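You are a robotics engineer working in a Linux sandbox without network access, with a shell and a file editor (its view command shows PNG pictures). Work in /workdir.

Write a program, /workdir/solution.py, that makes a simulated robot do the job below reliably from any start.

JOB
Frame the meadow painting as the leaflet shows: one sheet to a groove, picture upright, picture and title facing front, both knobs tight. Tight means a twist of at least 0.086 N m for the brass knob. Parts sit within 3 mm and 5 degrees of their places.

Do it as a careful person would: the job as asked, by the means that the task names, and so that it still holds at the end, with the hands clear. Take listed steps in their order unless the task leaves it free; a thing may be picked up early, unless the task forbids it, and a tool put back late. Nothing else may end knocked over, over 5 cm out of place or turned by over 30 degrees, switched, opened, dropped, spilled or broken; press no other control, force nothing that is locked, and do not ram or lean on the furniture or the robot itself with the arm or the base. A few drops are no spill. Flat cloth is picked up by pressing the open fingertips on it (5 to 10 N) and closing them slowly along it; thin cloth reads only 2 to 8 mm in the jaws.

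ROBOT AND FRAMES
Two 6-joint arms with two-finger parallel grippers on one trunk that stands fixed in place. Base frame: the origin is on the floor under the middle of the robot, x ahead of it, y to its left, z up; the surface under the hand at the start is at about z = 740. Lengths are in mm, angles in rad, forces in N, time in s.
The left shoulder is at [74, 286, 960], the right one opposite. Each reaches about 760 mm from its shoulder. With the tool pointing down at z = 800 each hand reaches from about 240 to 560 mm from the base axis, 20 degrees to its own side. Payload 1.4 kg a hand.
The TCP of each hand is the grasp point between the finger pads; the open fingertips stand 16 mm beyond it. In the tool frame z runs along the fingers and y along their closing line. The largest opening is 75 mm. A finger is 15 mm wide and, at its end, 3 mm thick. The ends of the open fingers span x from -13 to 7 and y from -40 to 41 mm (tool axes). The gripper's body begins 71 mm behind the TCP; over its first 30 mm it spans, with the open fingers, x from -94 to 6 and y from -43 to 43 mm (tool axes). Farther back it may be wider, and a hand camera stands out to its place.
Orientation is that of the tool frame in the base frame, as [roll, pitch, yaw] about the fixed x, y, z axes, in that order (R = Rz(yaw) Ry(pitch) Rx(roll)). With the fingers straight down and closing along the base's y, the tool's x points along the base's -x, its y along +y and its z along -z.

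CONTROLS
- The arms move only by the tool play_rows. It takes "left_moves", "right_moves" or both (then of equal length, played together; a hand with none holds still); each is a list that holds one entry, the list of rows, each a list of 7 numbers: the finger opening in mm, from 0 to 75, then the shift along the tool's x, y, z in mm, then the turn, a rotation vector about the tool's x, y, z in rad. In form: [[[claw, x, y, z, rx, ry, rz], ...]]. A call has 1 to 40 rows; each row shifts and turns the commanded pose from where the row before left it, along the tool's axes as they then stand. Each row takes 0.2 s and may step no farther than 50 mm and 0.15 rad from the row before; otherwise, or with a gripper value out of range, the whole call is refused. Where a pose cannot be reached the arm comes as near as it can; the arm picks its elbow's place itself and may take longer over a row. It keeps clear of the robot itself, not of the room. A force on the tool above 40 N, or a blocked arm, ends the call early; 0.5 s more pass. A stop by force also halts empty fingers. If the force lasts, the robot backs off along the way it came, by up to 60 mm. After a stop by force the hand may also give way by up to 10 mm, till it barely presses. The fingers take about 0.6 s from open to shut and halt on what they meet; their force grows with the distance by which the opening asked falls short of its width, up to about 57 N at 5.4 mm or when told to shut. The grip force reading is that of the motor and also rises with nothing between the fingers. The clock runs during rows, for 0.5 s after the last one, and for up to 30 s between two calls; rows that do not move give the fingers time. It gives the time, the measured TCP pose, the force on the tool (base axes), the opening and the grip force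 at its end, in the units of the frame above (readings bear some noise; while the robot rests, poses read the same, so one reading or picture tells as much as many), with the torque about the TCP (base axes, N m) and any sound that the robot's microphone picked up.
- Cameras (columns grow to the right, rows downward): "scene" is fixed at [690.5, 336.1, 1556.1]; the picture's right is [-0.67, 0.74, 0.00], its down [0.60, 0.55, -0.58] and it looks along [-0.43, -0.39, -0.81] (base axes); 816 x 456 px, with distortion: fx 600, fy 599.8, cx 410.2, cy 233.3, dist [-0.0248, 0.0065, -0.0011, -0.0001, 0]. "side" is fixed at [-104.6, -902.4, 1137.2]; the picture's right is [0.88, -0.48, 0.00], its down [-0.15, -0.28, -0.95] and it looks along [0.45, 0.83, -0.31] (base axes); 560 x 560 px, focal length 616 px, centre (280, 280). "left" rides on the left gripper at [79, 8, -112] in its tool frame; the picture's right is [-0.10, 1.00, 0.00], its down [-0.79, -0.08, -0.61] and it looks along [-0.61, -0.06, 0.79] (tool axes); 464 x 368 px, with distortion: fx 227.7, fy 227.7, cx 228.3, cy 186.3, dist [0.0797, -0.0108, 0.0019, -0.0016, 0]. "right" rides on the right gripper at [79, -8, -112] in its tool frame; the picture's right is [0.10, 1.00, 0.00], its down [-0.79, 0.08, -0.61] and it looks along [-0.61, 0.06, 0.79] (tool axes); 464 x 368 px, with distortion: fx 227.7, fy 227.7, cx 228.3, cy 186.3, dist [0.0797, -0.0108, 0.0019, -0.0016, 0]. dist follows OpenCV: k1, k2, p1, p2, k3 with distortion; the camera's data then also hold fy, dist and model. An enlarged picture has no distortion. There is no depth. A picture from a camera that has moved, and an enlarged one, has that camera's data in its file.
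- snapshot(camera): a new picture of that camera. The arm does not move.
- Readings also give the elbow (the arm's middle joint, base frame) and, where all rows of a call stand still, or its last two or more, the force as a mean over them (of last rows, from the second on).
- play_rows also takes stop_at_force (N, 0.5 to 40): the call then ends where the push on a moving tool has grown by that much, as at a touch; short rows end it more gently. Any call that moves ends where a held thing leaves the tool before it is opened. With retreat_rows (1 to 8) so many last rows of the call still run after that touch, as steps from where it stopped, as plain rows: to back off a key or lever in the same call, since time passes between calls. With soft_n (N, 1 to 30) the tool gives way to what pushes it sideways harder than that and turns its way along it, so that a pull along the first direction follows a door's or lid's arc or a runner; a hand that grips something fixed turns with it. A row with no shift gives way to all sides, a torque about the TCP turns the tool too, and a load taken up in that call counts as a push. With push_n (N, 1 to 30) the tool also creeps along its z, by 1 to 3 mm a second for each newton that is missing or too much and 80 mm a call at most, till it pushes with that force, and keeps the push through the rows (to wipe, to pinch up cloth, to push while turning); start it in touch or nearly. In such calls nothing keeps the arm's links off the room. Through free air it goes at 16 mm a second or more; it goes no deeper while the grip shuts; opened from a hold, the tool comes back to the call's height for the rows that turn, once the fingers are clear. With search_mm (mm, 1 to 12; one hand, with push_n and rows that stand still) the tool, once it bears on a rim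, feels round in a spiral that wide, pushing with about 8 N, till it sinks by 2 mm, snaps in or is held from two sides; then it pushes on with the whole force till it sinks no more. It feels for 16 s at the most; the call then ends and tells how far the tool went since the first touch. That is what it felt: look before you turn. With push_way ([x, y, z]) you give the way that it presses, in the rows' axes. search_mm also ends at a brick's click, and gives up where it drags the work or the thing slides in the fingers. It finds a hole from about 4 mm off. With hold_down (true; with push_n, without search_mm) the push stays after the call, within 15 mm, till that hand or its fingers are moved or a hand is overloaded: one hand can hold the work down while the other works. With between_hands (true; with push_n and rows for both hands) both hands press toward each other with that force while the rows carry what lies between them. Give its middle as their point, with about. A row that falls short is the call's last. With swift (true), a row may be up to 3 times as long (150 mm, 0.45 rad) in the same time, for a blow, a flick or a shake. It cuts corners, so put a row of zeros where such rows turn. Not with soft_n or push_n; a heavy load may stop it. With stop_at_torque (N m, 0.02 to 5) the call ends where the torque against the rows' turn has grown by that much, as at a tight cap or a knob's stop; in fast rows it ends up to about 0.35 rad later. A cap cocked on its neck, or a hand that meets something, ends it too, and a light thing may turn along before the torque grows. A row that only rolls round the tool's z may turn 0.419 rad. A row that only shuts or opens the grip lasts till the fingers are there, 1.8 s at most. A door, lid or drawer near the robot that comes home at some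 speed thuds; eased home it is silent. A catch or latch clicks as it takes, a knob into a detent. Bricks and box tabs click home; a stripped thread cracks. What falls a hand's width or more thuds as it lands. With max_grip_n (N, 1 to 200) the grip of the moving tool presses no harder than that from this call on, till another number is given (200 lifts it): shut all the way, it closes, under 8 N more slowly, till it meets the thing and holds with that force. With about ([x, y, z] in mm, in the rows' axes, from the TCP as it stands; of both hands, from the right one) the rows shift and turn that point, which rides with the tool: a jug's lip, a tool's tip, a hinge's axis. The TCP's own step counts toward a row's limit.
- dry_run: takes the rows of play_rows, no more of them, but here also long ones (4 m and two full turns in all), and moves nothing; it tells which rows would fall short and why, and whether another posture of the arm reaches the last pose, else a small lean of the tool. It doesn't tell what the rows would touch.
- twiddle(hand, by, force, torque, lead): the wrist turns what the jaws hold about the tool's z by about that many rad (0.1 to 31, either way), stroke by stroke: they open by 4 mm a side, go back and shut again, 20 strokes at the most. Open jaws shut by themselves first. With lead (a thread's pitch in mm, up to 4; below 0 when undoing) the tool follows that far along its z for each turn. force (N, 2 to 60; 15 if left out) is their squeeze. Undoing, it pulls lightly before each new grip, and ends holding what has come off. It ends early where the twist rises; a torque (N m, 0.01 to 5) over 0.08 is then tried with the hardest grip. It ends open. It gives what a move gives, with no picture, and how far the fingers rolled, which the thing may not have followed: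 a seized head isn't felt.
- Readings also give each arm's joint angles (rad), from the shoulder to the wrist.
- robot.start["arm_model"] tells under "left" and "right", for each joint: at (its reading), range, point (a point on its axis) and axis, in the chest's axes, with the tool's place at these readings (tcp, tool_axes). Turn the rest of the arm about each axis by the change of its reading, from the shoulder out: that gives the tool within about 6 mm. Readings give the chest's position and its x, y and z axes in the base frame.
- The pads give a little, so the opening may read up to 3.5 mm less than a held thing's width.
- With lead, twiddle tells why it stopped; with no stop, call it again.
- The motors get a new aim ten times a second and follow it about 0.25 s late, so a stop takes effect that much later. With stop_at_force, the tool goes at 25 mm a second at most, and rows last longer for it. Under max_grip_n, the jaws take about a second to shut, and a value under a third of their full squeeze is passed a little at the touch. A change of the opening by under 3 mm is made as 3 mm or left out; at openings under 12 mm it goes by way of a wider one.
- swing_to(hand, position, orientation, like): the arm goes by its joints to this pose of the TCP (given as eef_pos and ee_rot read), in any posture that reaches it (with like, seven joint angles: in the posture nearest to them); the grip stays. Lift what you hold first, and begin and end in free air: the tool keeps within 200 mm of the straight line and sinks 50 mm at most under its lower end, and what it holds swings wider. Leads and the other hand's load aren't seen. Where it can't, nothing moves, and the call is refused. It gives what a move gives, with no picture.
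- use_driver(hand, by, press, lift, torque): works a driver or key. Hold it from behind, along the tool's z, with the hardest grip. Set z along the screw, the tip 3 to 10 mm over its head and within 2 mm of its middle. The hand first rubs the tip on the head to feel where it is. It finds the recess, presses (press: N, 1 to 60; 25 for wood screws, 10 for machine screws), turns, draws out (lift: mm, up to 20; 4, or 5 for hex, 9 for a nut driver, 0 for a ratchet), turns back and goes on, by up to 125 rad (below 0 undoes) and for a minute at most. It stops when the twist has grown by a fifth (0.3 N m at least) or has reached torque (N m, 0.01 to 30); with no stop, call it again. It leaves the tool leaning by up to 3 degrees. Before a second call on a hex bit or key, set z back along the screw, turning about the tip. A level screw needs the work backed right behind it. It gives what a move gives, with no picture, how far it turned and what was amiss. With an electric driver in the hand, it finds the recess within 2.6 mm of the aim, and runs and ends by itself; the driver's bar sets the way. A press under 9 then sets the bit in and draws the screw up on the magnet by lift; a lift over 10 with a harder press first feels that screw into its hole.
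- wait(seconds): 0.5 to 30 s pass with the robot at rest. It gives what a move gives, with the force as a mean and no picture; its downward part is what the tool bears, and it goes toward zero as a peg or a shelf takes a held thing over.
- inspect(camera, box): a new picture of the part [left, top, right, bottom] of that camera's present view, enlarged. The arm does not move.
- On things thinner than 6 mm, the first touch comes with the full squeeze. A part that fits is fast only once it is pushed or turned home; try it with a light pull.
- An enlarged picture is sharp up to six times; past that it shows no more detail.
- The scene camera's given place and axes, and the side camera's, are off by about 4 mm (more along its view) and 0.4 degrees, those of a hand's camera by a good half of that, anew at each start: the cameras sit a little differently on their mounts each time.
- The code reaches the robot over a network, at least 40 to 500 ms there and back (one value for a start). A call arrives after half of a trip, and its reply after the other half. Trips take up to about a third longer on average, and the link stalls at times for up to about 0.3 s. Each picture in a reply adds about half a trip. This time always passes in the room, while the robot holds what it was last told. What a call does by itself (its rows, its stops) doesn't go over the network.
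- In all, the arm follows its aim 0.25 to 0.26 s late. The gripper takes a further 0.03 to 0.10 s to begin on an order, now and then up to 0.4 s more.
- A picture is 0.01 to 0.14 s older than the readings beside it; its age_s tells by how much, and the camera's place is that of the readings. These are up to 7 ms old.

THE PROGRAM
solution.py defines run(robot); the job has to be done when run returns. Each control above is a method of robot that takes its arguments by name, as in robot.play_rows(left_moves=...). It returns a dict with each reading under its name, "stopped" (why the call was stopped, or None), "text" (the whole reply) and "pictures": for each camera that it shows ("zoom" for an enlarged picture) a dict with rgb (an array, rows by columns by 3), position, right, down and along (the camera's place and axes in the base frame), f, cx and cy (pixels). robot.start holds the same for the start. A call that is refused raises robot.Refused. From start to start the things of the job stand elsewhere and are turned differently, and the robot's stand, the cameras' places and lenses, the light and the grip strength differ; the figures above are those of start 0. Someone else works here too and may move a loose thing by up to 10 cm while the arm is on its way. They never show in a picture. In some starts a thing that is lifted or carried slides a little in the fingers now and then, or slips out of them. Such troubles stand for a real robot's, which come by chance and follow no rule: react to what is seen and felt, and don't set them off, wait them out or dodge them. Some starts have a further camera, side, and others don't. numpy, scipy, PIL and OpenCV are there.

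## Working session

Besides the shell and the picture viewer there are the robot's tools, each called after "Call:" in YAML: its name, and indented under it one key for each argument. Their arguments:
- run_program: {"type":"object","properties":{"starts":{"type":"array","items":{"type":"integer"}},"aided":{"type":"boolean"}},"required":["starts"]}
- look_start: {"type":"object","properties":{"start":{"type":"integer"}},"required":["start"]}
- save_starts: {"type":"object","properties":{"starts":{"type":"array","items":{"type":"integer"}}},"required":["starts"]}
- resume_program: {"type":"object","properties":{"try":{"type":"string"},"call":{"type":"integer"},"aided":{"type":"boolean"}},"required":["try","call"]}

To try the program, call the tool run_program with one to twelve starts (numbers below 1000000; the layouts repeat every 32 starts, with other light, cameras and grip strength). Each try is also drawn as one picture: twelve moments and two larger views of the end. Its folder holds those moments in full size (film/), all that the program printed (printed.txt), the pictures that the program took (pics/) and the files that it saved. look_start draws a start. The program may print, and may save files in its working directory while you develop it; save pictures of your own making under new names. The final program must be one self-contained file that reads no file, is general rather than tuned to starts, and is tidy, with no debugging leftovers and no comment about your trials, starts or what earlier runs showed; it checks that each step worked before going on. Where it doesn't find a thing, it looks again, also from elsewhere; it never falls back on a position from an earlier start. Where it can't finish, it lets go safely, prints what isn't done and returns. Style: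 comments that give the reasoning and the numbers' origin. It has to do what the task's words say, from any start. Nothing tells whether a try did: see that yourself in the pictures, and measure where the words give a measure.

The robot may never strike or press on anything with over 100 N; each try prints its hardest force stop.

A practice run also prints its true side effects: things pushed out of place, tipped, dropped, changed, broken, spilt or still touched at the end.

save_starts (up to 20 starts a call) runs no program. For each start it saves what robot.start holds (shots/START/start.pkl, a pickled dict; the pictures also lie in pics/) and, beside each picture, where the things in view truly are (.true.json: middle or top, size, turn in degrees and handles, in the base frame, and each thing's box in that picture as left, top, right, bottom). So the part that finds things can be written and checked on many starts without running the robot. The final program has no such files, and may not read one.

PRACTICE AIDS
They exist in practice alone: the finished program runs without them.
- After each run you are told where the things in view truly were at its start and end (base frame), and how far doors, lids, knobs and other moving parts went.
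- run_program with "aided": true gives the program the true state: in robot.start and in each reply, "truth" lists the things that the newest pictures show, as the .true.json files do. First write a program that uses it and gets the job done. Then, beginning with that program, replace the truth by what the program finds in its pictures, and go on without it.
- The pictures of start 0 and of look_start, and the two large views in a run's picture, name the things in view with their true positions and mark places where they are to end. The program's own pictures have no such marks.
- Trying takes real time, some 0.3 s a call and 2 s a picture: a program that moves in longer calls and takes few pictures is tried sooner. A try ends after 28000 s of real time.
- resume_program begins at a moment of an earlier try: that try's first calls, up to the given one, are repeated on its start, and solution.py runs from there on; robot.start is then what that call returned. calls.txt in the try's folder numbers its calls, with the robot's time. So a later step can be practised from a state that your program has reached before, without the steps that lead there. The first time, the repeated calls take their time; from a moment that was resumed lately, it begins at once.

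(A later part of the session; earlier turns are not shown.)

Call:
run_program:
  starts: [15,37,49,10]
  aided: true

```text
start 15: the program ran to its end; ended at 1869 s after 821 calls; force stops 0; side effects: none; picture: runs/047_start15/film.png
truly, at the start (base frame, mm): frame foot middle [445.0, -140.0, 751.0], turned -90.0 degrees; frame upright middle [505.0, -336.0, 845.0], turned -102.0 degrees; frame upright middle [490.0, -404.0, 845.0], turned -102.0 degrees; bottom rail middle [337.0, -230.0, 759.0], turned 117.0 degrees; top rail middle [359.0, -441.0, 771.0], turned -102.0 degrees; title block middle [282.0, -53.0, 752.0], turned 73.0 degrees; clear pane middle [378.0, 185.0, 823.0], turned -78.0 degrees; window mount middle [404.0, 48.0, 823.0], turned -78.0 degrees; meadow painting middle [478.0, 207.0, 823.0], turned -78.0 degrees; backing board middle [508.0, 70.0, 823.0], turned -78.0 degrees; brass knob middle [387.0, -293.0, 772.0], turned -102.0 degrees; brass knob middle [377.0, -337.0, 772.0], turned -102.0 degrees; sheet rack middle [441.0, 127.0, 755.0], turned -78.0 degrees; frame parts board middle [426.0, -409.0, 750.0], turned -102.0 degrees; frame leaflet middle [690.0, -144.0, 873.0], turned -85.0 degrees
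truly, at the end (base frame, mm): frame foot middle [444.0, -139.0, 751.0], turned -91.0 degrees; frame upright middle [457.0, -200.0, 847.0], turned -92.0 degrees; frame upright middle [460.0, -78.0, 847.0], turned 88.0 degrees; bottom rail middle [458.0, -139.0, 767.0], turned -92.0 degrees; top rail middle [458.0, -139.0, 929.0], turned -91.0 degrees; title block middle [414.0, -138.0, 766.0], turned -91.0 degrees; clear pane middle [449.0, -138.0, 850.0], turned -91.0 degrees; window mount middle [455.0, -139.0, 850.0], turned -91.0 degrees; meadow painting middle [461.0, -139.0, 850.0], turned -91.0 degrees; backing board middle [468.0, -139.0, 850.0], turned -91.0 degrees; brass knob middle [457.0, -203.0, 950.0], turned 138.0 degrees; brass knob middle [460.0, -76.0, 950.0], turned 21.0 degrees; frame parts board middle [425.0, -409.0, 750.0], turned -102.0 degrees; sheet rack middle [440.0, 127.0, 755.0], turned -78.0 degrees

start 37: the program ran to its end; ended at 2271 s after 996 calls; force stops 0; side effects: none; picture: runs/047_start37/film.png
truly, at the start (base frame, mm): frame foot middle [504.0, 16.0, 751.0], turned -102.0 degrees; frame upright middle [547.0, -207.0, 845.0], turned -100.0 degrees; frame upright middle [535.0, -276.0, 845.0], turned -100.0 degrees; bottom rail middle [364.0, -113.0, 755.0], turned 172.0 degrees; top rail middle [406.0, -317.0, 771.0], turned -100.0 degrees; title block middle [343.0, -44.0, 752.0], turned -10.0 degrees; clear pane middle [422.0, 351.0, 823.0], turned -93.0 degrees; window mount middle [411.0, 211.0, 823.0], turned -93.0 degrees; meadow painting middle [524.0, 346.0, 823.0], turned -93.0 degrees; backing board middle [517.0, 206.0, 823.0], turned -93.0 degrees; brass knob middle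 [428.0, -169.0, 772.0], turned -100.0 degrees; brass knob middle [420.0, -213.0, 772.0], turned -100.0 degrees; frame parts board middle [471.0, -283.0, 750.0], turned -100.0 degrees; sheet rack middle [467.0, 279.0, 755.0], turned -93.0 degrees
truly, at the end (base frame, mm): frame foot middle [446.0, 23.0, 751.0], turned -90.0 degrees; frame upright middle [460.0, -38.0, 847.0], turned -91.0 degrees; frame upright middle [460.0, 84.0, 847.0], turned 89.0 degrees; bottom rail middle [460.0, 23.0, 767.0], turned -90.0 degrees; top rail middle [459.0, 23.0, 929.0], turned -90.0 degrees; title block middle [416.0, 23.0, 766.0], turned -91.0 degrees; clear pane middle [451.0, 23.0, 850.0], turned -90.0 degrees; window mount middle [457.0, 23.0, 850.0], turned -90.0 degrees; meadow painting middle [463.0, 22.0, 850.0], turned -90.0 degrees; backing board middle [469.0, 22.0, 850.0], turned -90.0 degrees; brass knob middle [460.0, -41.0, 950.0], turned 178.0 degrees; brass knob middle [460.0, 86.0, 950.0], turned -45.0 degrees; sheet rack middle [467.0, 279.0, 755.0], turned -93.0 degrees; frame parts board middle [471.0, -283.0, 750.0], turned -100.0 degrees

start 49: the program ran to its end; ended at 1930 s after 914 calls; force stops 0; side effects: none; picture: runs/047_start49/film.png
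truly, at the start (base frame, mm): frame foot middle [419.0, 53.0, 751.0], turned -94.0 degrees; frame upright middle [462.0, -150.0, 845.0], turned -96.0 degrees; frame upright middle [455.0, -220.0, 845.0], turned -96.0 degrees; bottom rail middle [478.0, -398.0, 754.0], turned -151.0 degrees; top rail middle [329.0, -270.0, 771.0], turned -96.0 degrees; title block middle [273.0, -64.0, 752.0], turned 179.0 degrees; clear pane middle [373.0, 398.0, 823.0], turned -76.0 degrees; window mount middle [404.0, 261.0, 823.0], turned -76.0 degrees; meadow painting middle [472.0, 423.0, 823.0], turned -76.0 degrees; backing board middle [507.0, 288.0, 823.0], turned -76.0 degrees; brass knob middle [341.0, -120.0, 772.0], turned -96.0 degrees; brass knob middle [336.0, -165.0, 772.0], turned -96.0 degrees; frame parts board middle [391.0, -231.0, 750.0], turned -96.0 degrees; sheet rack middle [438.0, 342.0, 755.0], turned -76.0 degrees; frame leaflet middle [691.0, 41.0, 873.0], turned -91.0 degrees
truly, at the end (base frame, mm): frame foot middle [430.0, 56.0, 751.0], turned -91.0 degrees; frame upright middle [443.0, -5.0, 846.0], turned -91.0 degrees; frame upright middle [444.0, 117.0, 847.0], turned 88.0 degrees; bottom rail middle [444.0, 56.0, 767.0], turned -91.0 degrees; top rail middle [443.0, 56.0, 929.0], turned -90.0 degrees; title block middle [400.0, 57.0, 766.0], turned -91.0 degrees; clear pane middle [434.0, 56.0, 850.0], turned -90.0 degrees; window mount middle [441.0, 55.0, 850.0], turned -90.0 degrees; meadow painting middle [447.0, 55.0, 850.0], turned -90.0 degrees; backing board middle [453.0, 55.0, 850.0], turned -90.0 degrees; brass knob middle [443.0, -8.0, 950.0], turned 175.0 degrees; brass knob middle [444.0, 119.0, 950.0], turned -61.0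 degrees; sheet rack middle [437.0, 342.0, 755.0], turned -76.0 degrees; frame parts board middle [392.0, -232.0, 750.0], turned -96.0 degrees

start 10: the program ran to its end; ended at 1849 s after 865 calls; force stops 0; side effects: none; picture: runs/047_start10/film.png
truly, at the start (base frame, mm): frame foot middle [453.0, -22.0, 751.0], turned -83.0 degrees; frame upright middle [463.0, -199.0, 845.0], turned -81.0 degrees; frame upright middle [473.0, -268.0, 845.0], turned -81.0 degrees; bottom rail middle [277.0, -312.0, 754.0], turned 61.0 degrees; top rail middle [365.0, -349.0, 771.0], turned -81.0 degrees; title block middle [267.0, -69.0, 752.0], turned -97.0 degrees; clear pane middle [372.0, 308.0, 823.0], turned -72.0 degrees; window mount middle [410.0, 173.0, 823.0], turned -72.0 degrees; meadow painting middle [469.0, 338.0, 823.0], turned -72.0 degrees; backing board middle [511.0, 205.0, 823.0], turned -72.0 degrees; brass knob middle [338.0, -201.0, 772.0], turned -81.0 degrees; brass knob middle [345.0, -246.0, 772.0], turned -81.0 degrees; frame parts board middle [415.0, -296.0, 750.0], turned -81.0 degrees; sheet rack middle [439.0, 255.0, 755.0], turned -72.0 degrees; frame leaflet middle [690.0, -69.0, 873.0], turned -95.0 degrees
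truly, at the end (base frame, mm): frame foot middle [436.0, -22.0, 751.0], turned -89.0 degrees; frame upright middle [452.0, -83.0, 846.0], turned -90.0 degrees; frame upright middle [449.0, 39.0, 846.0], turned 90.0 degrees; bottom rail middle [450.0, -22.0, 767.0], turned -89.0 degrees; top rail middle [450.0, -21.0, 929.0], turned 92.0 degrees; title block middle [406.0, -22.0, 766.0], turned -88.0 degrees; clear pane middle [441.0, -22.0, 850.0], turned -88.0 degrees; window mount middle [447.0, -22.0, 850.0], turned -88.0 degrees; meadow painting middle [453.0, -22.0, 850.0], turned -88.0 degrees; backing board middle [459.0, -22.0, 850.0], turned -88.0 degrees; brass knob middle [452.0, -86.0, 950.0], turned -136.0 degrees; brass knob middle [449.0, 42.0, 950.0], turned 165.0 degrees; frame parts board middle [415.0, -296.0, 750.0], turned -81.0 degrees; sheet rack middle [438.0, 255.0, 755.0], turned -72.0 degrees
```

```bash
cd /workdir; for s in 15 37 49 10; do echo == $s; grep -E 'DROP|FAILED|MOVED|REFOUND|STOP|TROUBLE|PRINT|SOUND' runs/047_start$s/trace.txt | cut -c1-170; grep -c 'confirm.*False' runs/047_start$s/trace.txt; done
```

```text
== 15
  STOP stopped in row 12 (right hand): the held thing left the tool; the commanded pose is now the measured one
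TROUBLE Trouble: the right hand was stopped: stopped in row 12 (right hand): the held thing left the tool; the commanded pose is now the measured one. c722
PRINT The painting is framed. c821
1
== 37
  MOVED frame foot [446.0 23.0 751.0] -90.00 0 c194
TROUBLE Trouble: the second knob is not where it should be. c731
TROUBLE Trouble: the second knob did not go in. c799
PRINT The painting is framed. c996
11
== 49
  MOVED frame foot [430 56.0 752.0] -90.00 0 c115
PRINT The painting is framed. c914
3
== 10
  MOVED frame foot [436.0 -22.0 751.0] -88.00 1 c107
TROUBLE Trouble: something is in the way of the right hand. c177
TROUBLE Trouble: there is no way to fit the title block. c814
PRINT The painting is framed. c865
0
```

View /workdir/runs/047_start15/film.png

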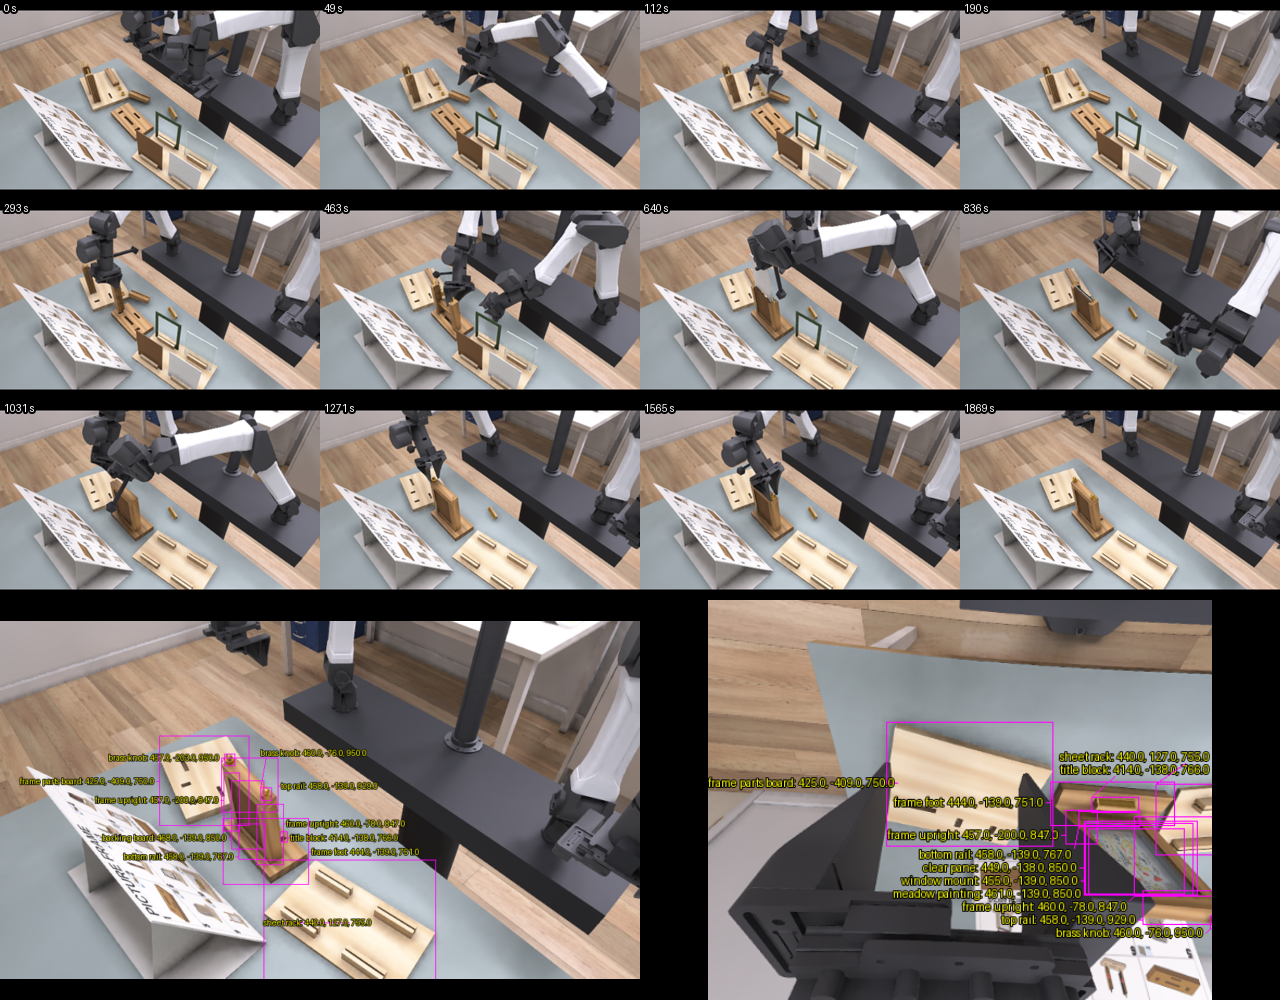

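```bash
cd /workdir && grep -n -A42 'STATE title' runs/047_start10/trace.txt | grep -v settle | cut -c1-190; grep -B12 -A3 'something is in the way' runs/047_start10/trace.txt | cut -c1-190
```

```text
494:STATE title block call 807 cpu131
495-take left title block tool[0 8 13 101 101 -42] c807
496-  L084 le title:107/0.86 title[3.0 0.9 0.9 0.5 -0.4 -0.1]
499-  width 15.00 of 16.00 50.00 [0.7 0 0.6 0 0.1 0]
500-TROUBLE Trouble: there is no way to fit the title block. c814
501-withdraw left c814
502-retreat left c814
503-withdraw right c815
504-retreat right c815
505:STATE title block call 816 cpu133
506-set_down left title block  c816
507-  L085 le title:42/0.88 title[-0.1 -0.1 0 0.3 0 0.1]
509-let_go left title block  c822
510-locate title block c824
511-  confirm title block True [403.0 -271.0 769.0 0 0 48.0] -> [ 405. -272.  774.] h47 lean0 truth ([412.0, -268.0, 773.0], 48.0, 0) None c828
512-  L086 ri+ri title:334/0.93 title[0.8 -1.8 0.5 0 0.4 -0.3]
513-    least 0.91 at [405.0 -271.0 775.0] True
514-take right title block tool[-8 0 18 0 135 0] c828
515-park left c828
516-  L087 ri title:266/0.98 title[0.9 -0.1 0.1 0.2 -0.6 0]
519-  width 66.90 of 68.00 49.80 [0.2 0 0.4 0 -0.1 0]
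520-fit_part right title block c838
521-  L088 ri+le+le title:415/0.85 foot:389/0.91 u1:37/0.77 u2:250/0.94 bottom:266/0.92 title[-0.5 -0.2 -0.8 0.3 0.2 -0.2] foot[-0.5 -0.6 0 0 0 -0.5]
522-  L089 ri+le+le+le title:705/0.88 foot:525/0.86 u1:39/0.71 u2:252/0.93 bottom:312/0.91 title[-0.7 -0.1 -0.8 0.3 0.1 -0.2] foot[-0.4 -0.7 0 0 0 -0.5]
523-    at title [1.6 -0.8 20.8 0.2 0 0.3] err[-0.1 0.7 0.8] tilt0/1 c845
524-insert right title block  c845
526-  L090 ri+le+le title:627/0.86 foot:403/0.83 u1:35/0.56 u2:111/0.76 bottom:146/0.69 title[0.4 0 0 0 -0.1 0] foot[-0.3 0 0 0 0 0.1]
527-  L091 ri+le+le+le title:824/0.87 foot:555/0.84 u1:60/0.87 u2:114/0.79 bottom:190/0.70 title[0.4 0 0 0 -0.1 0] foot[-0.4 -0.1 0 0 0 0]
528-    at title [-0.2 -0.5 11.4 -0.2 0.1 0.1] err[0.2 0 0.4] tilt0/1 c854
529-  above 4.08
530-  above 4.08
531-  above 4.08
532-  above 0.26
533-  above 0.26
534-  above 0.26
535-let_go right title block foot 14 c857
536-  L092 ri+le title:489/0.98 foot:310/0.98 u1:23/0.68 u2:20/0.49 bottom:126/0.66 title[0.1 0.1 0.5 0.1 -0.4 0.2] foot[-0.3 0.2 0 0 0 -0.1]
537-    sits title [0.1 0.1 0.5 0.1 -0.4 0.2] err[0.3 -0.3 0.5] tilt0/0 c861
538-  above 0.50
539-  above 0.50
540-finish left c861
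541-withdraw left c861
542-retreat left c861
543-park left c862
544-finish right c863
545-withdraw right c863
546-retreat right c863
547-park right c864
  above 0.48
  above 0.48
  above 0.48
let_go right second upright foot 14 c164
  L016 sc+ri+le u2:391/0.87 foot:458/1.00 u1:187/0.96 u2[-0.1 -0.1 0.3 0 -0.1 -0.1] foot[0.5 -0.6 0 0 0 0]
    sits u2 [-0.1 -0.1 0.3 0 -0.1 -0.1] err[0.6 -0.7 0.8] tilt0/0 c169
  above 0.30
  above 0.30
STATE bottom rail call 169 cpu54
take right bottom rail tool[20 -46 10 -81 -47 47] c169
  L017 ri bottom:252/0.94 bottom[-3.8 0.1 -0.5 -0.2 -0.8 -0.4]
  settle 1.50 [0.5 0.8 -0.7] trim [0 0 0] c174
TROUBLE Trouble: something is in the way of the right hand. c177
withdraw left c177
retreat left c177
withdraw right c178
```

```bash
cd /workdir && grep -n -A90 'STATE second knob' runs/047_start37/trace.txt | grep -v suspects | cut -c1-190
```

```text
457:STATE second knob call 727 cpu172
458-take left second knob tool[-3 7 18 83 118 -30] c727
459-park right c727
460-  L083 le k2:0/0.00 board:183/0.92 k2[0.1 0.1 0 0 0 0]
461-TROUBLE Trouble: the second knob is not where it should be. c731
462-withdraw left c731
463-retreat left c731
464-withdraw right c732
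465-retreat right c732
466-locate second knob c733
467-  confirm second knob False [417.0 -209.0 761.0 0 0 -9.0] -> [ 417. -209.  772.] h-9 lean0 truth ([436.0, -299.0, 772.0], 32.0, 0) None c737
468-  L084 ri+ri k2:1/0.04 k2[0.1 0.3 0.3 -0.2 -0.1 0]
469-    least 0.00 at [419.0 -187.0 770] True
470-park left c737
471-park right c739
472-  slab [-7.0 4.0 0 0 0 0.4] foot-truth [-5.6 5.7 0]
474-  confirm second knob True [433.0 -295.0 760 0 0 104.0] -> [ 433. -294.  772.] h-100 lean2 truth ([436.0, -299.0, 772.0], 32.0, 0) None c746
475-  L085 ri+ri k2:87/0.84 k2[-0.7 -0.5 1.5 0.1 1.5 0]
476-    least 0.82 at [433.0 -294.0 769.0] True
477:STATE second knob call 746 cpu179
478-take right second knob tool[0 -7 18 -104 104 38] c746
479-  L086 ri k2:51/0.86 k2[-0.6 -0.3 0.4 0.6 -0.9 0]
480-  settle 1.50 [1.4 0.4 -0.3] trim [0 0 0] c750
481-  settle 1.00 [-0.2 0.1 -0.6] trim [1.0 -0.3 0.3] c752
482-  width 16.40 of 18.00 54.80 [0.3 0 0.1 0 0 0]
483-fit_part right second knob c754
484-  L087 ri+le+le k2:50/0.68 foot:27/0.93 u1:145/0.97 u2:179/0.91 top:401/0.88 bottom:32/0.71 k2[0 1.1 -0.3 0.3 0 0] foot[0.2 -0.8 0 0 0 -0.1]
485-  L088 ri+le+le+le k2:60/0.59 foot:52/0.85 u1:218/0.96 u2:261/0.89 top:557/0.91 bottom:61/0.63 k2[0 2.6 -0.8 -3.7 -0.6 0.2] foot[1.0 -0.9 0 0 0 0.2]
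486-  L089 ri+le+le+le+le k2:69/0.61 foot:52/0.87 u1:220/0.97 u2:344/0.91 top:670/0.89 bottom:59/0.62 k2[-0.2 2.7 -0.7 -1.5 0.1 0] foot[0.4 -0.9 0 0 0 0.1]
487-    at k2 [0.2 -1.3 20.7 -1.9 1.0 -79.9] err[-0.2 -0.3 0.5] tilt2/2 c763
488-insert right second knob  c763
489-  settle 0.70 [0.9 0.8 4.3] trim [0.6 0.2 -0.4] c769
490-  L090 ri+le+sc+le k2:55/0.60 foot:120/0.81 u1:53/0.96 u2:253/0.90 top:432/0.87 bottom:103/0.82 k2[-0.1 0.4 -0.2 -1.5 0.2 0] foot[-0.2 0.1 0 0 0 0]
491-  L091 ri+le+sc+le+le k2:65/0.55 foot:201/0.86 u1:81/0.92 u2:318/0.89 top:568/0.87 bottom:99/0.80 k2[-0.2 0.1 -0.2 -2.1 0.1 -0.1] foot[0 0.4 0 0 0 0]
492-    at k2 [-1.0 -0.3 6.4 -2.6 2.2 -79.9] err[-0.7 -0.1 0.2] tilt3/1 c776
493-  settle 0.70 [0.2 0.1 -1.1] trim [1.1 0.4 0.9] c781
494-  L092 ri+le+sc k2:48/0.65 foot:82/1.00 u1:20/0.53 u2:92/0.82 top:291/0.85 k2[0 -0.4 0.2 0.3 0 0] foot[0.2 -0.3 0 0 0 0.1]
495-  L093 ri+le+sc+le k2:64/0.65 foot:181/1.00 u1:61/0.69 u2:156/0.82 top:434/0.83 k2[0.2 -0.1 -0.1 2.9 0.1 -0.1] foot[-0.7 0.5 0 0 0 0.1]
496-  L094 ri+le+sc+le+le k2:70/0.64 foot:180/1.00 u1:54/0.64 u2:218/0.82 top:584/0.84 k2[-0.1 0 -0.1 2.9 0.8 -0.3] foot[-0.4 0 0 0 0 0.1]
497-    at k2 [-0.1 -0.1 12.2 2.8 -1.1 -80.3] err[-0.3 -0.5 1.0] tilt3/3 c788
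498-  above 8.18
499-wiggle right second knob  2.50 c789
500-  above 7.46
501-  L095 ri+le+sc+le k2:59/0.68 foot:73/0.83 u1:90/0.71 u2:232/0.85 top:457/0.84 bottom:108/0.76 k2[-0.3 -0.2 0.6 -0.3 0 0] foot[0.9 -0.1 0 0 0 0]
502-  L096 ri+le+sc+le+le k2:62/0.53 foot:70/0.80 u1:187/0.85 u2:325/0.82 top:585/0.83 bottom:130/0.82 k2[-0.1 0.1 0.4 -0.3 0 0] foot[0.9 -0.7 0 0 0 0.1]
503-  L097 ri+le+sc+le+le+le k2:76/0.50 foot:205/0.90 u1:225/0.88 u2:388/0.76 top:652/0.77 bottom:214/0.79 k2[-0.2 -0.3 0.5 -0.2 0 0] foot[0.6 -0.6 0 0 0 0]
504-    at k2 [-3.7 0.3 6.5 -1.1 0.8 -80.1] err[-0.6 0.5 1.3] tilt1/1 c799
505-  above 6.49
506-TROUBLE Trouble: the second knob did not go in. c799
507-withdraw left c799
508-retreat left c799
509-withdraw right c800
510-retreat right c800
511:STATE second knob call 801 cpu215
512-fit_part right second knob c801
513-  L098 ri+le+le k2:71/0.68 foot:154/0.91 u1:86/0.98 u2:140/0.78 top:360/0.76 bottom:113/0.90 k2[0.2 0.4 -0.3 0.2 0 0] foot[-0.2 0.4 0 0 0 0.2]
514-  L099 ri+le+le+le k2:72/0.61 foot:154/0.91 u1:79/0.93 u2:191/0.75 top:536/0.83 bottom:106/0.91 k2[0.3 0.5 -0.3 0.5 -0.2 0] foot[-0.1 0.3 0 0 0 0.4]
515-    at k2 [0.7 -1.1 15.5 0.1 -0.1 -79.8] err[0.9 0.5 1.3] tilt0/2 c808
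516-insert right second knob  c808
517-  settle 0.70 [0.1 0 -0.7] trim [0.8 1.1 1.4] c814
518-  L100 ri+le+sc+le k2:56/0.64 foot:100/0.99 u1:75/0.89 u2:214/0.82 top:487/0.87 bottom:10/0.91 k2[-0.2 -0.2 0.2 0.3 0.4 -0.1] foot[1.2 -0.1 0 0 0 -0.1]
519-  L101 ri+le+sc+le+le k2:70/0.60 foot:170/0.97 u1:153/0.93 u2:299/0.86 top:614/0.86 bottom:75/0.73 k2[-0.1 -0.1 0.1 0.2 0.3 -0.1] foot[0.7 0.3 0 0 0 0]
520-    at k2 [-0.8 0.3 11.8 0 0.2 -80.2] err[-0.2 -0.5 1.6] tilt0/1 c821
521-  settle 0.70 [-0.3 -1.1 -3.5] trim [1.8 0.8 3.0] c826
522-  above 5.98
523-wiggle right second knob  2.50 c827
524-  above 5.23
525-  above 5.23
526-let_go right second knob foot 14 c829
527-  L102 ri+le k2:100/0.77 foot:55/0.82 u1:69/0.91 u2:105/0.94 top:249/0.93 bottom:71/0.74 k2[1.9 0.3 -0.6 -0.2 -1.1 0] foot[-0.8 -0.3 0 0 0 0.1]
528-    sits k2 [0.1 -0.1 4.0 -0.2 -1.1 0.3] err[1.1 0.7 -1.2] tilt1/0 c833
529-screw second knob c833
530-park right c833
531-  L103 le k2:51/0.76 top:69/0.90 k2[0 0 0.1 0 0 0] foot[-0.3 0 0 0 0 -0.3]
532-    gap 4.65 err[0 0.7 -0.6] tilt1/0
533-  settle 1.20 [0.2 0.5 -0.1] trim [0.5 0.4 3.8] c840
534-  settle 1.20 [-0.5 0.2 -1.0] trim [0.5 0.4 3.8] c841
535-  L104 le k2:57/0.86 top:65/0.89 k2[0 0 -0.1 0 0 0] foot[0.9 1.2 0 0 0 0.1]
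536-    gap 4.59 err[-0.2 0.6 -0.6] tilt1/0
537-  settle 1.20 [-0.5 -0.3 -0.8] trim [1.0 0.9 1.6] c844
538-    tq 13.50 0.06
539-    tq 13.60 0.05
540-    tq 13.90 0.05
541-    tq 13.30 0.03
542-  L105 le k2:60/0.87 top:62/0.87 k2[-0.1 0 -0.9 0 -0.1 0] foot[-0.2 -0.4 0 0 0 0.2]
543-    gap 3.67 err[-0.6 -0.4 0.5] tilt1/0
544-  settle 1.20 [-0.2 -0.7 0.1] trim [0.3 -0.2 0.7] c863
545-    tq 13.80 0.04
546-    tq 14.10 0.06
547-    tq 15.10 0.03
548-    tq 13.70 0.04
549-  L106 le k2:54/0.79 top:61/0.88 k2[-0.1 -0.1 -1.2 0 0 0] foot[0.2 -0.2 0 0 0 0]
550-    gap 2.47 err[-0.7 0.6 0.3] tilt1/0
551-  settle 1.20 [-0.2 -0.5 -1.8] trim [0.3 -0.2 0.7] c881
552-    tq 12.70 0.10
553-    tq 13.20 0.01
554-    tq 13.70 0.05
555-    tq 13.30 0.03
556-  L107 le k2:50/0.72 top:50/0.79 k2[-0.1 -0.1 -1.1 0 -0.1 0] foot[-0.4 -1.7 0 0 0 0]
557-    gap 1.32 err[-0.7 1.5 0.1] tilt1/0
558-  settle 1.20 [0.6 0.1 -1.2] trim [0.3 -0.2 0.7] c899
559-    tq 13.40 0.07
560-    tq 12.40 0.05
561-    tq 13.00 0.06
562-    tq 10.30 0.11
563-  L108 le k2:57/0.84 top:55/0.79 k2[-0.1 0 -0.8 0 -0.1 0] foot[-0.1 0.3 0 0 0 -0.1]
564-    gap 0.47 err[-0.7 1.5 0.3] tilt1/0
565-  settle 1.20 [-0.1 0.9 -1.1] trim [0.3 -0.2 0.7] c917
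566-    tq 10.90 0.10
567-    tq 13.30 0.02
568-    tq 10.80 0.07
569-  L109 le k2:54/0.78 top:58/0.79 k2[0 0 0 0 0 0] foot[-0.3 -0.6 0 0 0 -0.1]
570-    gap 0.43 err[-0.5 1.5 0.2] tilt1/0
571-  settle 1.20 [0.1 0.2 0.7] trim [-0.3 -0.6 -0.6] c932
572-    tq 33.10 0.16
573-    tq 33.30 0.18
574-    tq 34.20 0.17
575-    tq 33.90 0.19
576-    tq 32.50 0.12
577-    tq 32.20 0.25
578-  L110 le k2:56/0.85 top:32/0.45 k2[0 0 0.2 0 0.1 0] foot[0.9 -0.3 0 0 0 -0.4]
579-    gap 0.60 err[-0.1 1.5 0.4] tilt1/0
580-  settle 1.20 [0.5 -0.1 -0.5] trim [-0.3 -0.6 -0.6] c951
581-    tq 31.70 0.11
582-    tq 32.00 0.22
583-    tq 33.00 0.18
584-    tq 33.40 0.13
585-    tq 32.30 0.12
586-    tq 31.90 0.27
587-STATE title block call 961 cpu234
588-take right title block tool[-8 0 18 0 135 0] c961
589-  L111 ri title:277/0.97 title[-0.3 -0.2 0 0 -0.3 -0.1]
590-  settle 1.50 [-0.5 -0.7 -0.2] trim [1.0 0.9 -0.4] c966
591-  settle 1.00 [0 -0.9 -0.4] trim [1.0 0.9 -0.4] c967
592-  width 67.00 of 68.00 55.30 [1.1 0 -0.7 0 0 0]
593-fit_part right title block c969
594-park left c969
595-  L112 ri+le title:359/0.90 foot:379/0.91 u1:7/0.30 u2:120/0.95 bottom:127/0.95 title[0.2 -0.1 0.1 -0.1 0.1 0] foot[-0.1 1.0 0 0 0 -0.4]
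596-  L113 ri+le+le title:447/0.85 foot:434/0.92 u1:6/0.26 u2:167/0.87 bottom:123/0.92 title[0.4 -0.1 0.1 0 0 0.1] foot[-0.1 0.7 0 0 0 -0.6]
597-    at title [-0.8 -2.8 19.4 -0.1 -0.1 0.8] err[0.5 0 0.4] tilt0/0 c975
598-insert right title block  c975
599-  settle 0.70 [0.5 -0.3 -0.6] trim [-0.4 -0.8 -1.5] c979
600-  L114 ri+le title:427/0.88 foot:206/0.83 u1:5/0.28 u2:119/0.83 bottom:59/0.91 title[0.1 0 0 0 -0.1 0.1] foot[-0.3 0.6 0 0 0 -0.2]
601-  L115 ri+le+le title:662/0.90 foot:362/0.86 u1:5/0.22 u2:129/0.83 bottom:106/0.79 title[0.2 0 0 0 -0.1 0] foot[-0.7 0.3 0 0 0 -0.2]
```

```bash
cd /workdir && cat dev/src/f_bench.py
```

```text
# ---------------------------------------------------------------------------
# What is known of the bench, and planning on it
# ---------------------------------------------------------------------------

BACK_OFF = 32.0  # the hand comes to a part, and leaves it, by this far along its fingers
LIFT = 32.0  # enough to draw any part out of its slot
GOOD = 0.45  # an ease from which on a move has all the room that it needs
BEADS = {name: shape.beads() for name, shape in SHAPES.items()}


class Trouble(Exception):
    """A step did not go as planned."""


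class Bench:
    """Each thing's pose is kept in the frame of its holder: the table (None), another thing or a hand."""

    def __init__(self, start):
        self.arms = {hand: Arm(start, hand) for hand in HANDS}
        self.poses, self.holder = {"slab": np.eye(4)}, {"slab": None}
        self.lost = set(SHAPES) - {"slab", *STORED}  # not yet, or no longer, known to be at their poses
        self.random = np.random.default_rng(0)

    @property
    def margin(self):
        """The distance to keep from everything on the way: enough to pass over a part that lies somewhere unknown."""
        return 35.0 if self.lost else 12.0

    def known(self):
        """The things that have a pose and are not in a hand."""
        return [name for name in self.holder if self.chain(name)[0] in self.holder]

    def unexplored(self):
        return [name for name in LARGE if name not in self.holder]

    def chain(self, name):
        return [] if name is None else self.chain(self.holder.get(name)) + [name]

    def pose(self, name):
        first, *rest = self.chain(name)
        return (self.arms[first].pose() if first in HANDS else self.poses[first]) @ place(self.poses, rest)

    def put(self, name, pose, holder=None):
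        self.poses[name], self.holder[name] = rigid(pose), holder

    def things(self, holder):
        return [name for name in self.holder if self.holder[name] == holder]

    def other(self, arm):
        return self.arms[HANDS[arm.hand == HANDS[0]]]

    # Keeping clear -----------------------------------------------------------

    def gaps(self, name, points):
        """Distance of these points of a thing from the nearest other thing that does not stand on it."""
        others = [thing for thing in self.known() if name not in self.chain(thing)]
        return np.min([SHAPES[thing].gap(carry(inv(self.pose(thing)), points)) for thing in others], axis=0)

    def tool_balls(self, arm):
        """The balls of the hand and of what it holds."""
        balls = [hand_balls(arm.opening)]
        for name in self.things(arm.hand):
            balls.append(np.c_[carry(self.poses[name], BEADS[name]), np.zeros(len(BEADS[name]))])
        return np.concatenate(balls)

    def company(self, arm, postures=None):
        """The balls of an arm as it stands and will soon stand, or at these postures, for the other arm to keep off."""
        postures = np.array([arm.joints, *arm.ahead]) if postures is None else postures
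        middles, radii = arm.balls(postures, self.tool_balls(arm))
        return middles.reshape(-1, 3), np.tile(radii, len(middles))

    def clearance(self, arm, joints, tool_balls, ignore=(), company=None):
        """For each posture, the least distance from the things, from the arm's own links and from the company."""
        if len(joints) > 150:  # in portions, to spare memory
            return np.concatenate([self.clearance(arm, part, tool_balls, ignore, company)
                                   for part in np.array_split(joints, len(joints) // 100 + 1)])
        middles, radii = arm.balls(joints, tool_balls)
        outer, tool = slice(6, None), slice(len(arm.limbs), None)  # the first six balls stay high above the bench
        gaps = [(UNEXPLORED if self.unexplored() else SURROUNDINGS).gap(middles[:, outer]) - radii[outer]]
        for name in self.known():
            if name not in ignore:
                gaps.append(SHAPES[name].gap(carry(inv(self.pose(name)), middles[:, outer])) - radii[outer])
        for k in range(6):
            gaps.append(np.linalg.norm(middles[:, tool] - middles[:, k, None], axis=2) - radii[tool] - radii[k])
        if company is not None:
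            gaps.append(between(middles, *company) - radii)
        return np.min([gap.min(axis=1) for gap in gaps], axis=0)

    def path(self, arm, goal):
        """Postures from the present one to the goal, with free straight ways between them: a lazy road map."""
        balls, company = self.tool_balls(arm), self.company(self.other(arm))
        ends = np.array([arm.joints, goal])
        tight = self.clearance(arm, ends, balls, company=company)
        if not tight[1] > -1:
            return None

        def free(a, b):
            way = np.linspace(a, b, int(np.linalg.norm((a - b) * LEVERS) / 10) + 3)
            # At its ends the way is closer to things than the margin, and has to draw away from them.
            need = np.minimum((tight - 1.5 + 0.12 * cdist(way * LEVERS, ends * LEVERS)).min(axis=1), margin)
            return all((self.clearance(arm, way[k::3], balls, company=company) > need[k::3]).all() for k in (1, 0, 2))

        # A held part may have slid in the fingers, so a way with room for that is sought first.
        roomy = [(200, 30)] if self.things(arm.hand) else []
        for count, margin in roomy + [(count, self.margin) for count in (150, 400, 1000)]:
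            if free(*ends):
                return ends
            nodes = np.r_[ends, self.stops(arm, ends, count)]
            nodes = nodes[np.r_[True, True, self.clearance(arm, nodes[2:], balls, company=company) > margin]]
            # The power makes short, likely free edges cheaper than long ones.
            lengths, known = cdist(nodes * LEVERS, nodes * LEVERS) ** 1.4, set()
            for _ in range(count):
                before = dijkstra(lengths, indices=0, return_predecessors=True)[1]
                if before[1] < 0:
                    break
                route = [1]
                while route[0] != 0:
                    route.insert(0, before[route[0]])
                for a, b in zip(route, route[1:]):
                    if (a, b) not in known and not free(nodes[a], nodes[b]):
                        lengths[a, b] = lengths[b, a] = 0
                        break
                    known.add((a, b))
                else:
                    for k in range(len(route) - 2, 0, -1):
                        if free(nodes[route[k - 1]], nodes[route[k + 1]]):
                            del route[k]
                    return nodes[route]
        return None

    def stops(self, arm, ends, count):
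        """Postures to pass through: some above and beside the ends, some scattered about the line between them."""
        near = frame(np.tile(np.eye(3), (count, 1, 1)), self.random.normal((0, 0, 50), 40, (count, 3)))
        near = arm.solve(near @ arm.pose(ends)[self.random.integers(2, size=count)])
        wide = ends[0] + self.random.random((2 * count, 1)) * (ends[1] - ends[0])
        wide += self.random.normal(0, 0.45, wide.shape) * self.random.random((2 * count, 1))
        stops = np.r_[near[:count // 3], wide]
        return stops[arm.room(stops) > 0.05][:count]

    # Choosing holds ----------------------------------------------------------

    def ease(self, arm, name, way, grasps):
        """How well each grasp does for a part that goes this way: 1 with room to spare, below 0 not at all.

        At the way's last pose the hand also has to come or leave along its fingers.
        """
        steps = [pose @ grasps.tools for pose in way]
        steps += [steps[-1] @ shift(z=-BACK_OFF * part) for part in (0.5, 1)]
        joints = arm.solve(np.concatenate(steps)).reshape(len(steps), -1, 6)
        ease = np.minimum(arm.room(joints).min(axis=0) / 0.2 - 0.15, 1)
        for width in np.unique(grasps.widths[ease > 0]):
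            pick = (ease > 0) & (grasps.widths == width)
            # A stud fits between fingers that are open for a sheet, so there the narrower openings count as well.
            openings = [open_width(name, width)] + [width, width + 14] * (name in SHEETS)
            balls = np.unique(np.concatenate([hand_balls(opening) for opening in openings]), axis=0)
            gap = self.clearance(arm, joints[:, pick].reshape(-1, 6), balls, [name])
            # Fingertips come within two or three millimetres of a top or a neighbour in most holds.
            ease[pick] = np.minimum(ease[pick], 0.5 + gap.reshape(len(steps), -1).min(axis=0) / 2)
        return ease

    def taking(self, arm, name, pose=None, grasps=None):
        pose = self.pose(name) if pose is None else pose
        return self.ease(arm, name, [shift(z=LIFT) @ pose, pose], grasps or GRASPS[name])

    def fitting(self, arm, name, grasps=None):
        """Ease of each grasp (columns) for putting the part in its place by each of its ways (rows)."""
        grasps = grasps or GRASPS[name]
        return np.where(grasps.fits, [self.ease(arm, name, self.pose("foot") @ way, grasps) for way in ways(name)], -1)

    def stroke(self, name):
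        """The longest clockwise turn of a knob on its stud: its length in degrees, the arm, the grasp at its start."""
        best, seat = (0, None, None), self.pose("foot") @ SEATS[name]
        circle = frame(rot(np.arange(0, -360, -10)[:, None] * DEG * Z))
        for arm, hold in itertools.product(self.arms.values(), STROKE_HOLDS):
            turned = Grasps(circle @ hold.tools, *np.tile([hold.widths, hold.costs, hold.fits], 36))
            free = self.ease(arm, name, [shift(z=THREAD) @ seat, shift(z=1.5) @ seat], turned) > 0.3
            joints = arm.solve(seat @ turned.tools)
            linked = free & np.roll(free, -1) & (np.abs(joints - np.roll(joints, -1, axis=0)).max(axis=1) < 0.5)
            runs = [np.argmin(np.r_[np.roll(linked, -k), False]) for k in range(36)]
            # The holds come with the most upright first; past half a turn, a longer stroke is no reason to lean more.
            best = max(best, (min(10 * max(runs), 180), arm, turned[np.argmax(runs)]), key=lambda plan: plan[0])
        return best

    def best_hold(self, name, pose=None):
        """Ease, arm and grasp with which one hand takes the part and puts it in its place."""
        eases = {arm: np.minimum(self.taking(arm, name, pose), self.fitting(arm, name).max(axis=0))
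                 for arm in self.arms.values()}
        return self.choose(GRASPS[name], eases)

    def choose(self, grasps, eases):
        arm = max(eases, key=lambda arm: merit(eases[arm], grasps).max())
        best = merit(eases[arm], grasps).argmax()
        return eases[arm][best], arm, grasps[best]

    def meeting(self, name, giver, holds, eases, relay=False):
        """Plan a hand-over from one of these holds: its ease, the hold, the other hand's grasp, the part's pose.

        In a relay the other hand only keeps the part till the first one takes it back with a better grasp.
        """
        taker, grasps, best = self.other(giver), (RELAYS if relay else GRASPS)[name], (-1, None, None, None)
        if relay:
            fitting = np.full(len(grasps.tools), self.fitting(giver, name).max())
        else:
            fitting = self.fitting(taker, name).max(axis=0)
        # The best pairs are much alike; some chance in the order brings different ones to the fore.
        pairs = np.add.outer(merit(eases, holds), merit(fitting, grasps))
        pairs += self.random.normal(0, 0.04, pairs.shape)
        order = zip(*np.unravel_index(np.argsort(-pairs, axis=None), pairs.shape))
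        gap = 4 if self.holder[name] in HANDS else 8  # till the part is in the hand, its hold may come out otherwise
        apart_enough = ((a, b) for a, b in order
                        if min(eases[a], fitting[b]) > 0 and hands_gap(name, holds[a], grasps[b]) > gap)
        for a, b in itertools.islice(apart_enough, 30):
            if min(eases[a], fitting[b]) > best[0]:
                ease, pose = self.mid_air(name, giver, holds[a], grasps[b])
                best = max(best, (min(ease, eases[a], fitting[b]), holds[a], grasps[b], pose), key=lambda plan: plan[0])
            if best[0] > GOOD:
                break
        return best

    def mid_air(self, name, giver, hold, grasp, count=2000):
        """Ease and pose of a place for the part, between the arms and above the things, that suits both holds."""
        taker, middle = self.other(giver), (hold.tools[0, :3, 3] + grasp.tools[0, :3, 3]) / 2
        low, high = (270, -130, 960), (450, 130, 1130)
        turns = Rotation.random(count, random_state=self.random).as_matrix()
        spots = self.random.uniform(low, high, (count, 3))
        for scatter in (0.25, 0.12, None):
            poses = frame(turns, spots - turns @ middle)
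            joints = [np.array([arm.solve(poses @ held.tools[0] @ shift(z=-back)) for back in (0, BACK_OFF)])
                      for arm, held in ((giver, hold), (taker, grasp))]
            room = np.minimum(giver.room(joints[0]), taker.room(joints[1])).min(axis=0)
            if scatter is None or np.sort(room)[-15] > 0.2:
                break
            best = np.repeat(np.argsort(-room)[:40], count // 40)
            turns = rot(self.random.normal(0, scatter, (count, 3))) @ turns[best]
            spots = np.clip(spots[best] + self.random.normal(0, 150 * scatter, (count, 3)), low, high)
        beads = np.c_[carry(inv(hold.tools[0]), BEADS[name]), np.zeros(len(BEADS[name]))]
        wide = [hand_balls(open_width(name, held.widths[0])) for held in (hold, grasp)]
        for k in np.argsort(-room)[np.arange(25) ** 2 // 3 + np.arange(25)]:
            if room[k] < 0.05:
                break
            limbs, radii = giver.balls(joints[0][:1, k], wide[0][:0])
            theirs, sizes = taker.balls(joints[1][:1, k], wide[1][:0])
            gaps = [self.clearance(giver, joints[0][:, k], np.r_[wide[0], beads], [name], (theirs[0], sizes)),
                    self.clearance(taker, joints[1][:, k], wide[1], [name], (limbs[0], radii))]
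            if np.min(gaps) > 20:
                return room[k] / 0.2 - 0.15, poses[k]
        return -1, None

    def stopover(self, name, arm, holds, eases):
        """Plan to stand the part somewhere so that it can be taken anew: ease, the hold, the part's pose."""
        known = [carry(self.pose(base), SHAPES[base].corners)[:, :2] for base in ("foot", "board", "rack")]
        # Only the table round these three is known to be there.
        rim, best, later = ConvexHull(np.concatenate(known)).equations, (-1, None, None), self.finished(name)
        spots = self.random.uniform(self.pose("foot")[:2, 3] - 400, self.pose("foot")[:2, 3] + 400, (1200, 2))
        spots = [(x, y, TABLE_Z) for x, y in spots[(spots @ rim[:, :2].T + rim[:, 2]).max(axis=1) < 35]]
        spots += [tuple(spot) for spot in carry(self.pose("board"), BOARD_SPOTS)] * 10
        for spot, stand in zip(self.random.permutation(spots), itertools.cycle(stands(name))):
            pose = level(*spot, self.random.uniform(-180, 180)) @ stand
            if self.gaps(name, carry(shift(z=12) @ pose, BEADS[name])).min() < 10:
                continue
            setting = np.minimum(eases, self.taking(arm, name, pose, holds))
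            pick = merit(setting, holds).argmax()
            if setting[pick] > max(best[0], 0):
                ease = min(setting[pick], later.best_hold(name, pose)[0])
                best = max(best, (ease, holds[pick], pose), key=lambda plan: plan[0])
                if best[0] > GOOD:
                    break
        return best

    def finished(self, name):
        """The bench as it will be when it is this part's turn."""
        later = copy.copy(self)
        later.poses, later.holder = dict(self.poses), dict(self.holder)
        for part in itertools.takewhile(name.__ne__, SEATS):
            later.put(part, SEATS[part], "foot")
        return later

    def changes(self, name, relay=True):
        """The planners for a change of grip, plainest first, each with the ease from which on it is not needed."""
        found = [(self.meeting, GOOD)] * (name not in SMALL) + [(self.stopover, GOOD)] * (name not in TALL)
        if relay and name in RELAYS:
            found.append((functools.partial(self.meeting, relay=True), GOOD * (name in TALL)))
        return found

    def first_hold(self, name):
        """Ease, arm and grasp to take a part with: straight to its place if that is easy, else by a change of grip."""
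        plans = [self.best_hold(name)]
        taking = {arm: self.taking(arm, name) for arm in self.arms.values()}
        for change, enough in self.changes(name):
            for arm in sorted(taking, key=lambda arm: -taking[arm].max()):
                if max(plan[0] for plan in plans) < enough and taking[arm].max() > 0:
                    ease, hold = change(name, arm, GRASPS[name], taking[arm])[:2]
                    # A change of grip is a risk of its own.
                    plans.append((ease - 0.15 * (ease < GOOD), arm, hold))
        return max(plans, key=lambda plan: plan[0])

    # Choosing where to look from ---------------------------------------------

    def lookouts(self, arm, target, distances, count=5000):
        """Free postures, with the camera's pose, at which the target shows above the fingers in the picture."""
        draw = self.random.uniform
        up, around = np.arcsin(draw(0.3, 1, count)), draw(0, 2 * np.pi, count)
        sight = -np.c_[np.cos(up) * np.cos(around), np.cos(up) * np.sin(around), np.sin(up)]
        ray = unit(np.c_[draw(-0.3, 0.3, count), draw(-0.45, -0.25, count), np.ones(count)])
        onto = unit(np.cross(ray, sight)) * np.arccos((ray * sight).sum(axis=1))[:, None]
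        eyes = target - sight * draw(*distances, (count, 1))
        cameras = frame(rot(sight * draw(-np.pi, np.pi, (count, 1))) @ rot(onto), eyes)
        joints = arm.solve(cameras @ inv(arm.camera()))
        keep = arm.room(joints) > 0.08
        gaps = self.clearance(arm, joints[keep], self.tool_balls(arm), company=self.company(self.other(arm)))
        keep[keep] = gaps > self.margin + 8
        return joints[keep], cameras[keep]


def between(points, middles, radii):
    """Distance of each point from the nearest of these balls."""
    gaps = np.full(points.shape[:-1], np.inf)
    for size in np.unique(np.ceil(radii / 3)):
        pick = np.ceil(radii / 3) == size
        gaps = np.minimum(gaps, cKDTree(middles[pick]).query(points, distance_upper_bound=200)[0] - radii[pick].max())
    return gaps


def merit(eases, grasps):
    return np.minimum(eases, 0.7) - 0.12 * grasps.costs - 10 * (eases <= 0)


def hands_gap(name, hold, grasp):
    """Distance between two hands on one part, also while one of them comes or leaves with its fingers open."""
    balls = [hand_balls(open_width(name, held.widths[0])) for held in (hold, grasp)]
    gaps = []
    for backs in ((0, 0), (0, BACK_OFF), (BACK_OFF, 0)):
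        a, b = (carry(held.tools[0] @ shift(z=-back), its[:, :3])
                for held, back, its in zip((hold, grasp), backs, balls))
        gaps.append((cdist(a, b) - balls[0][:, 3:] - balls[1][:, 3]).min())
        if gaps[-1] < 0:
            break
    return min(gaps)
```

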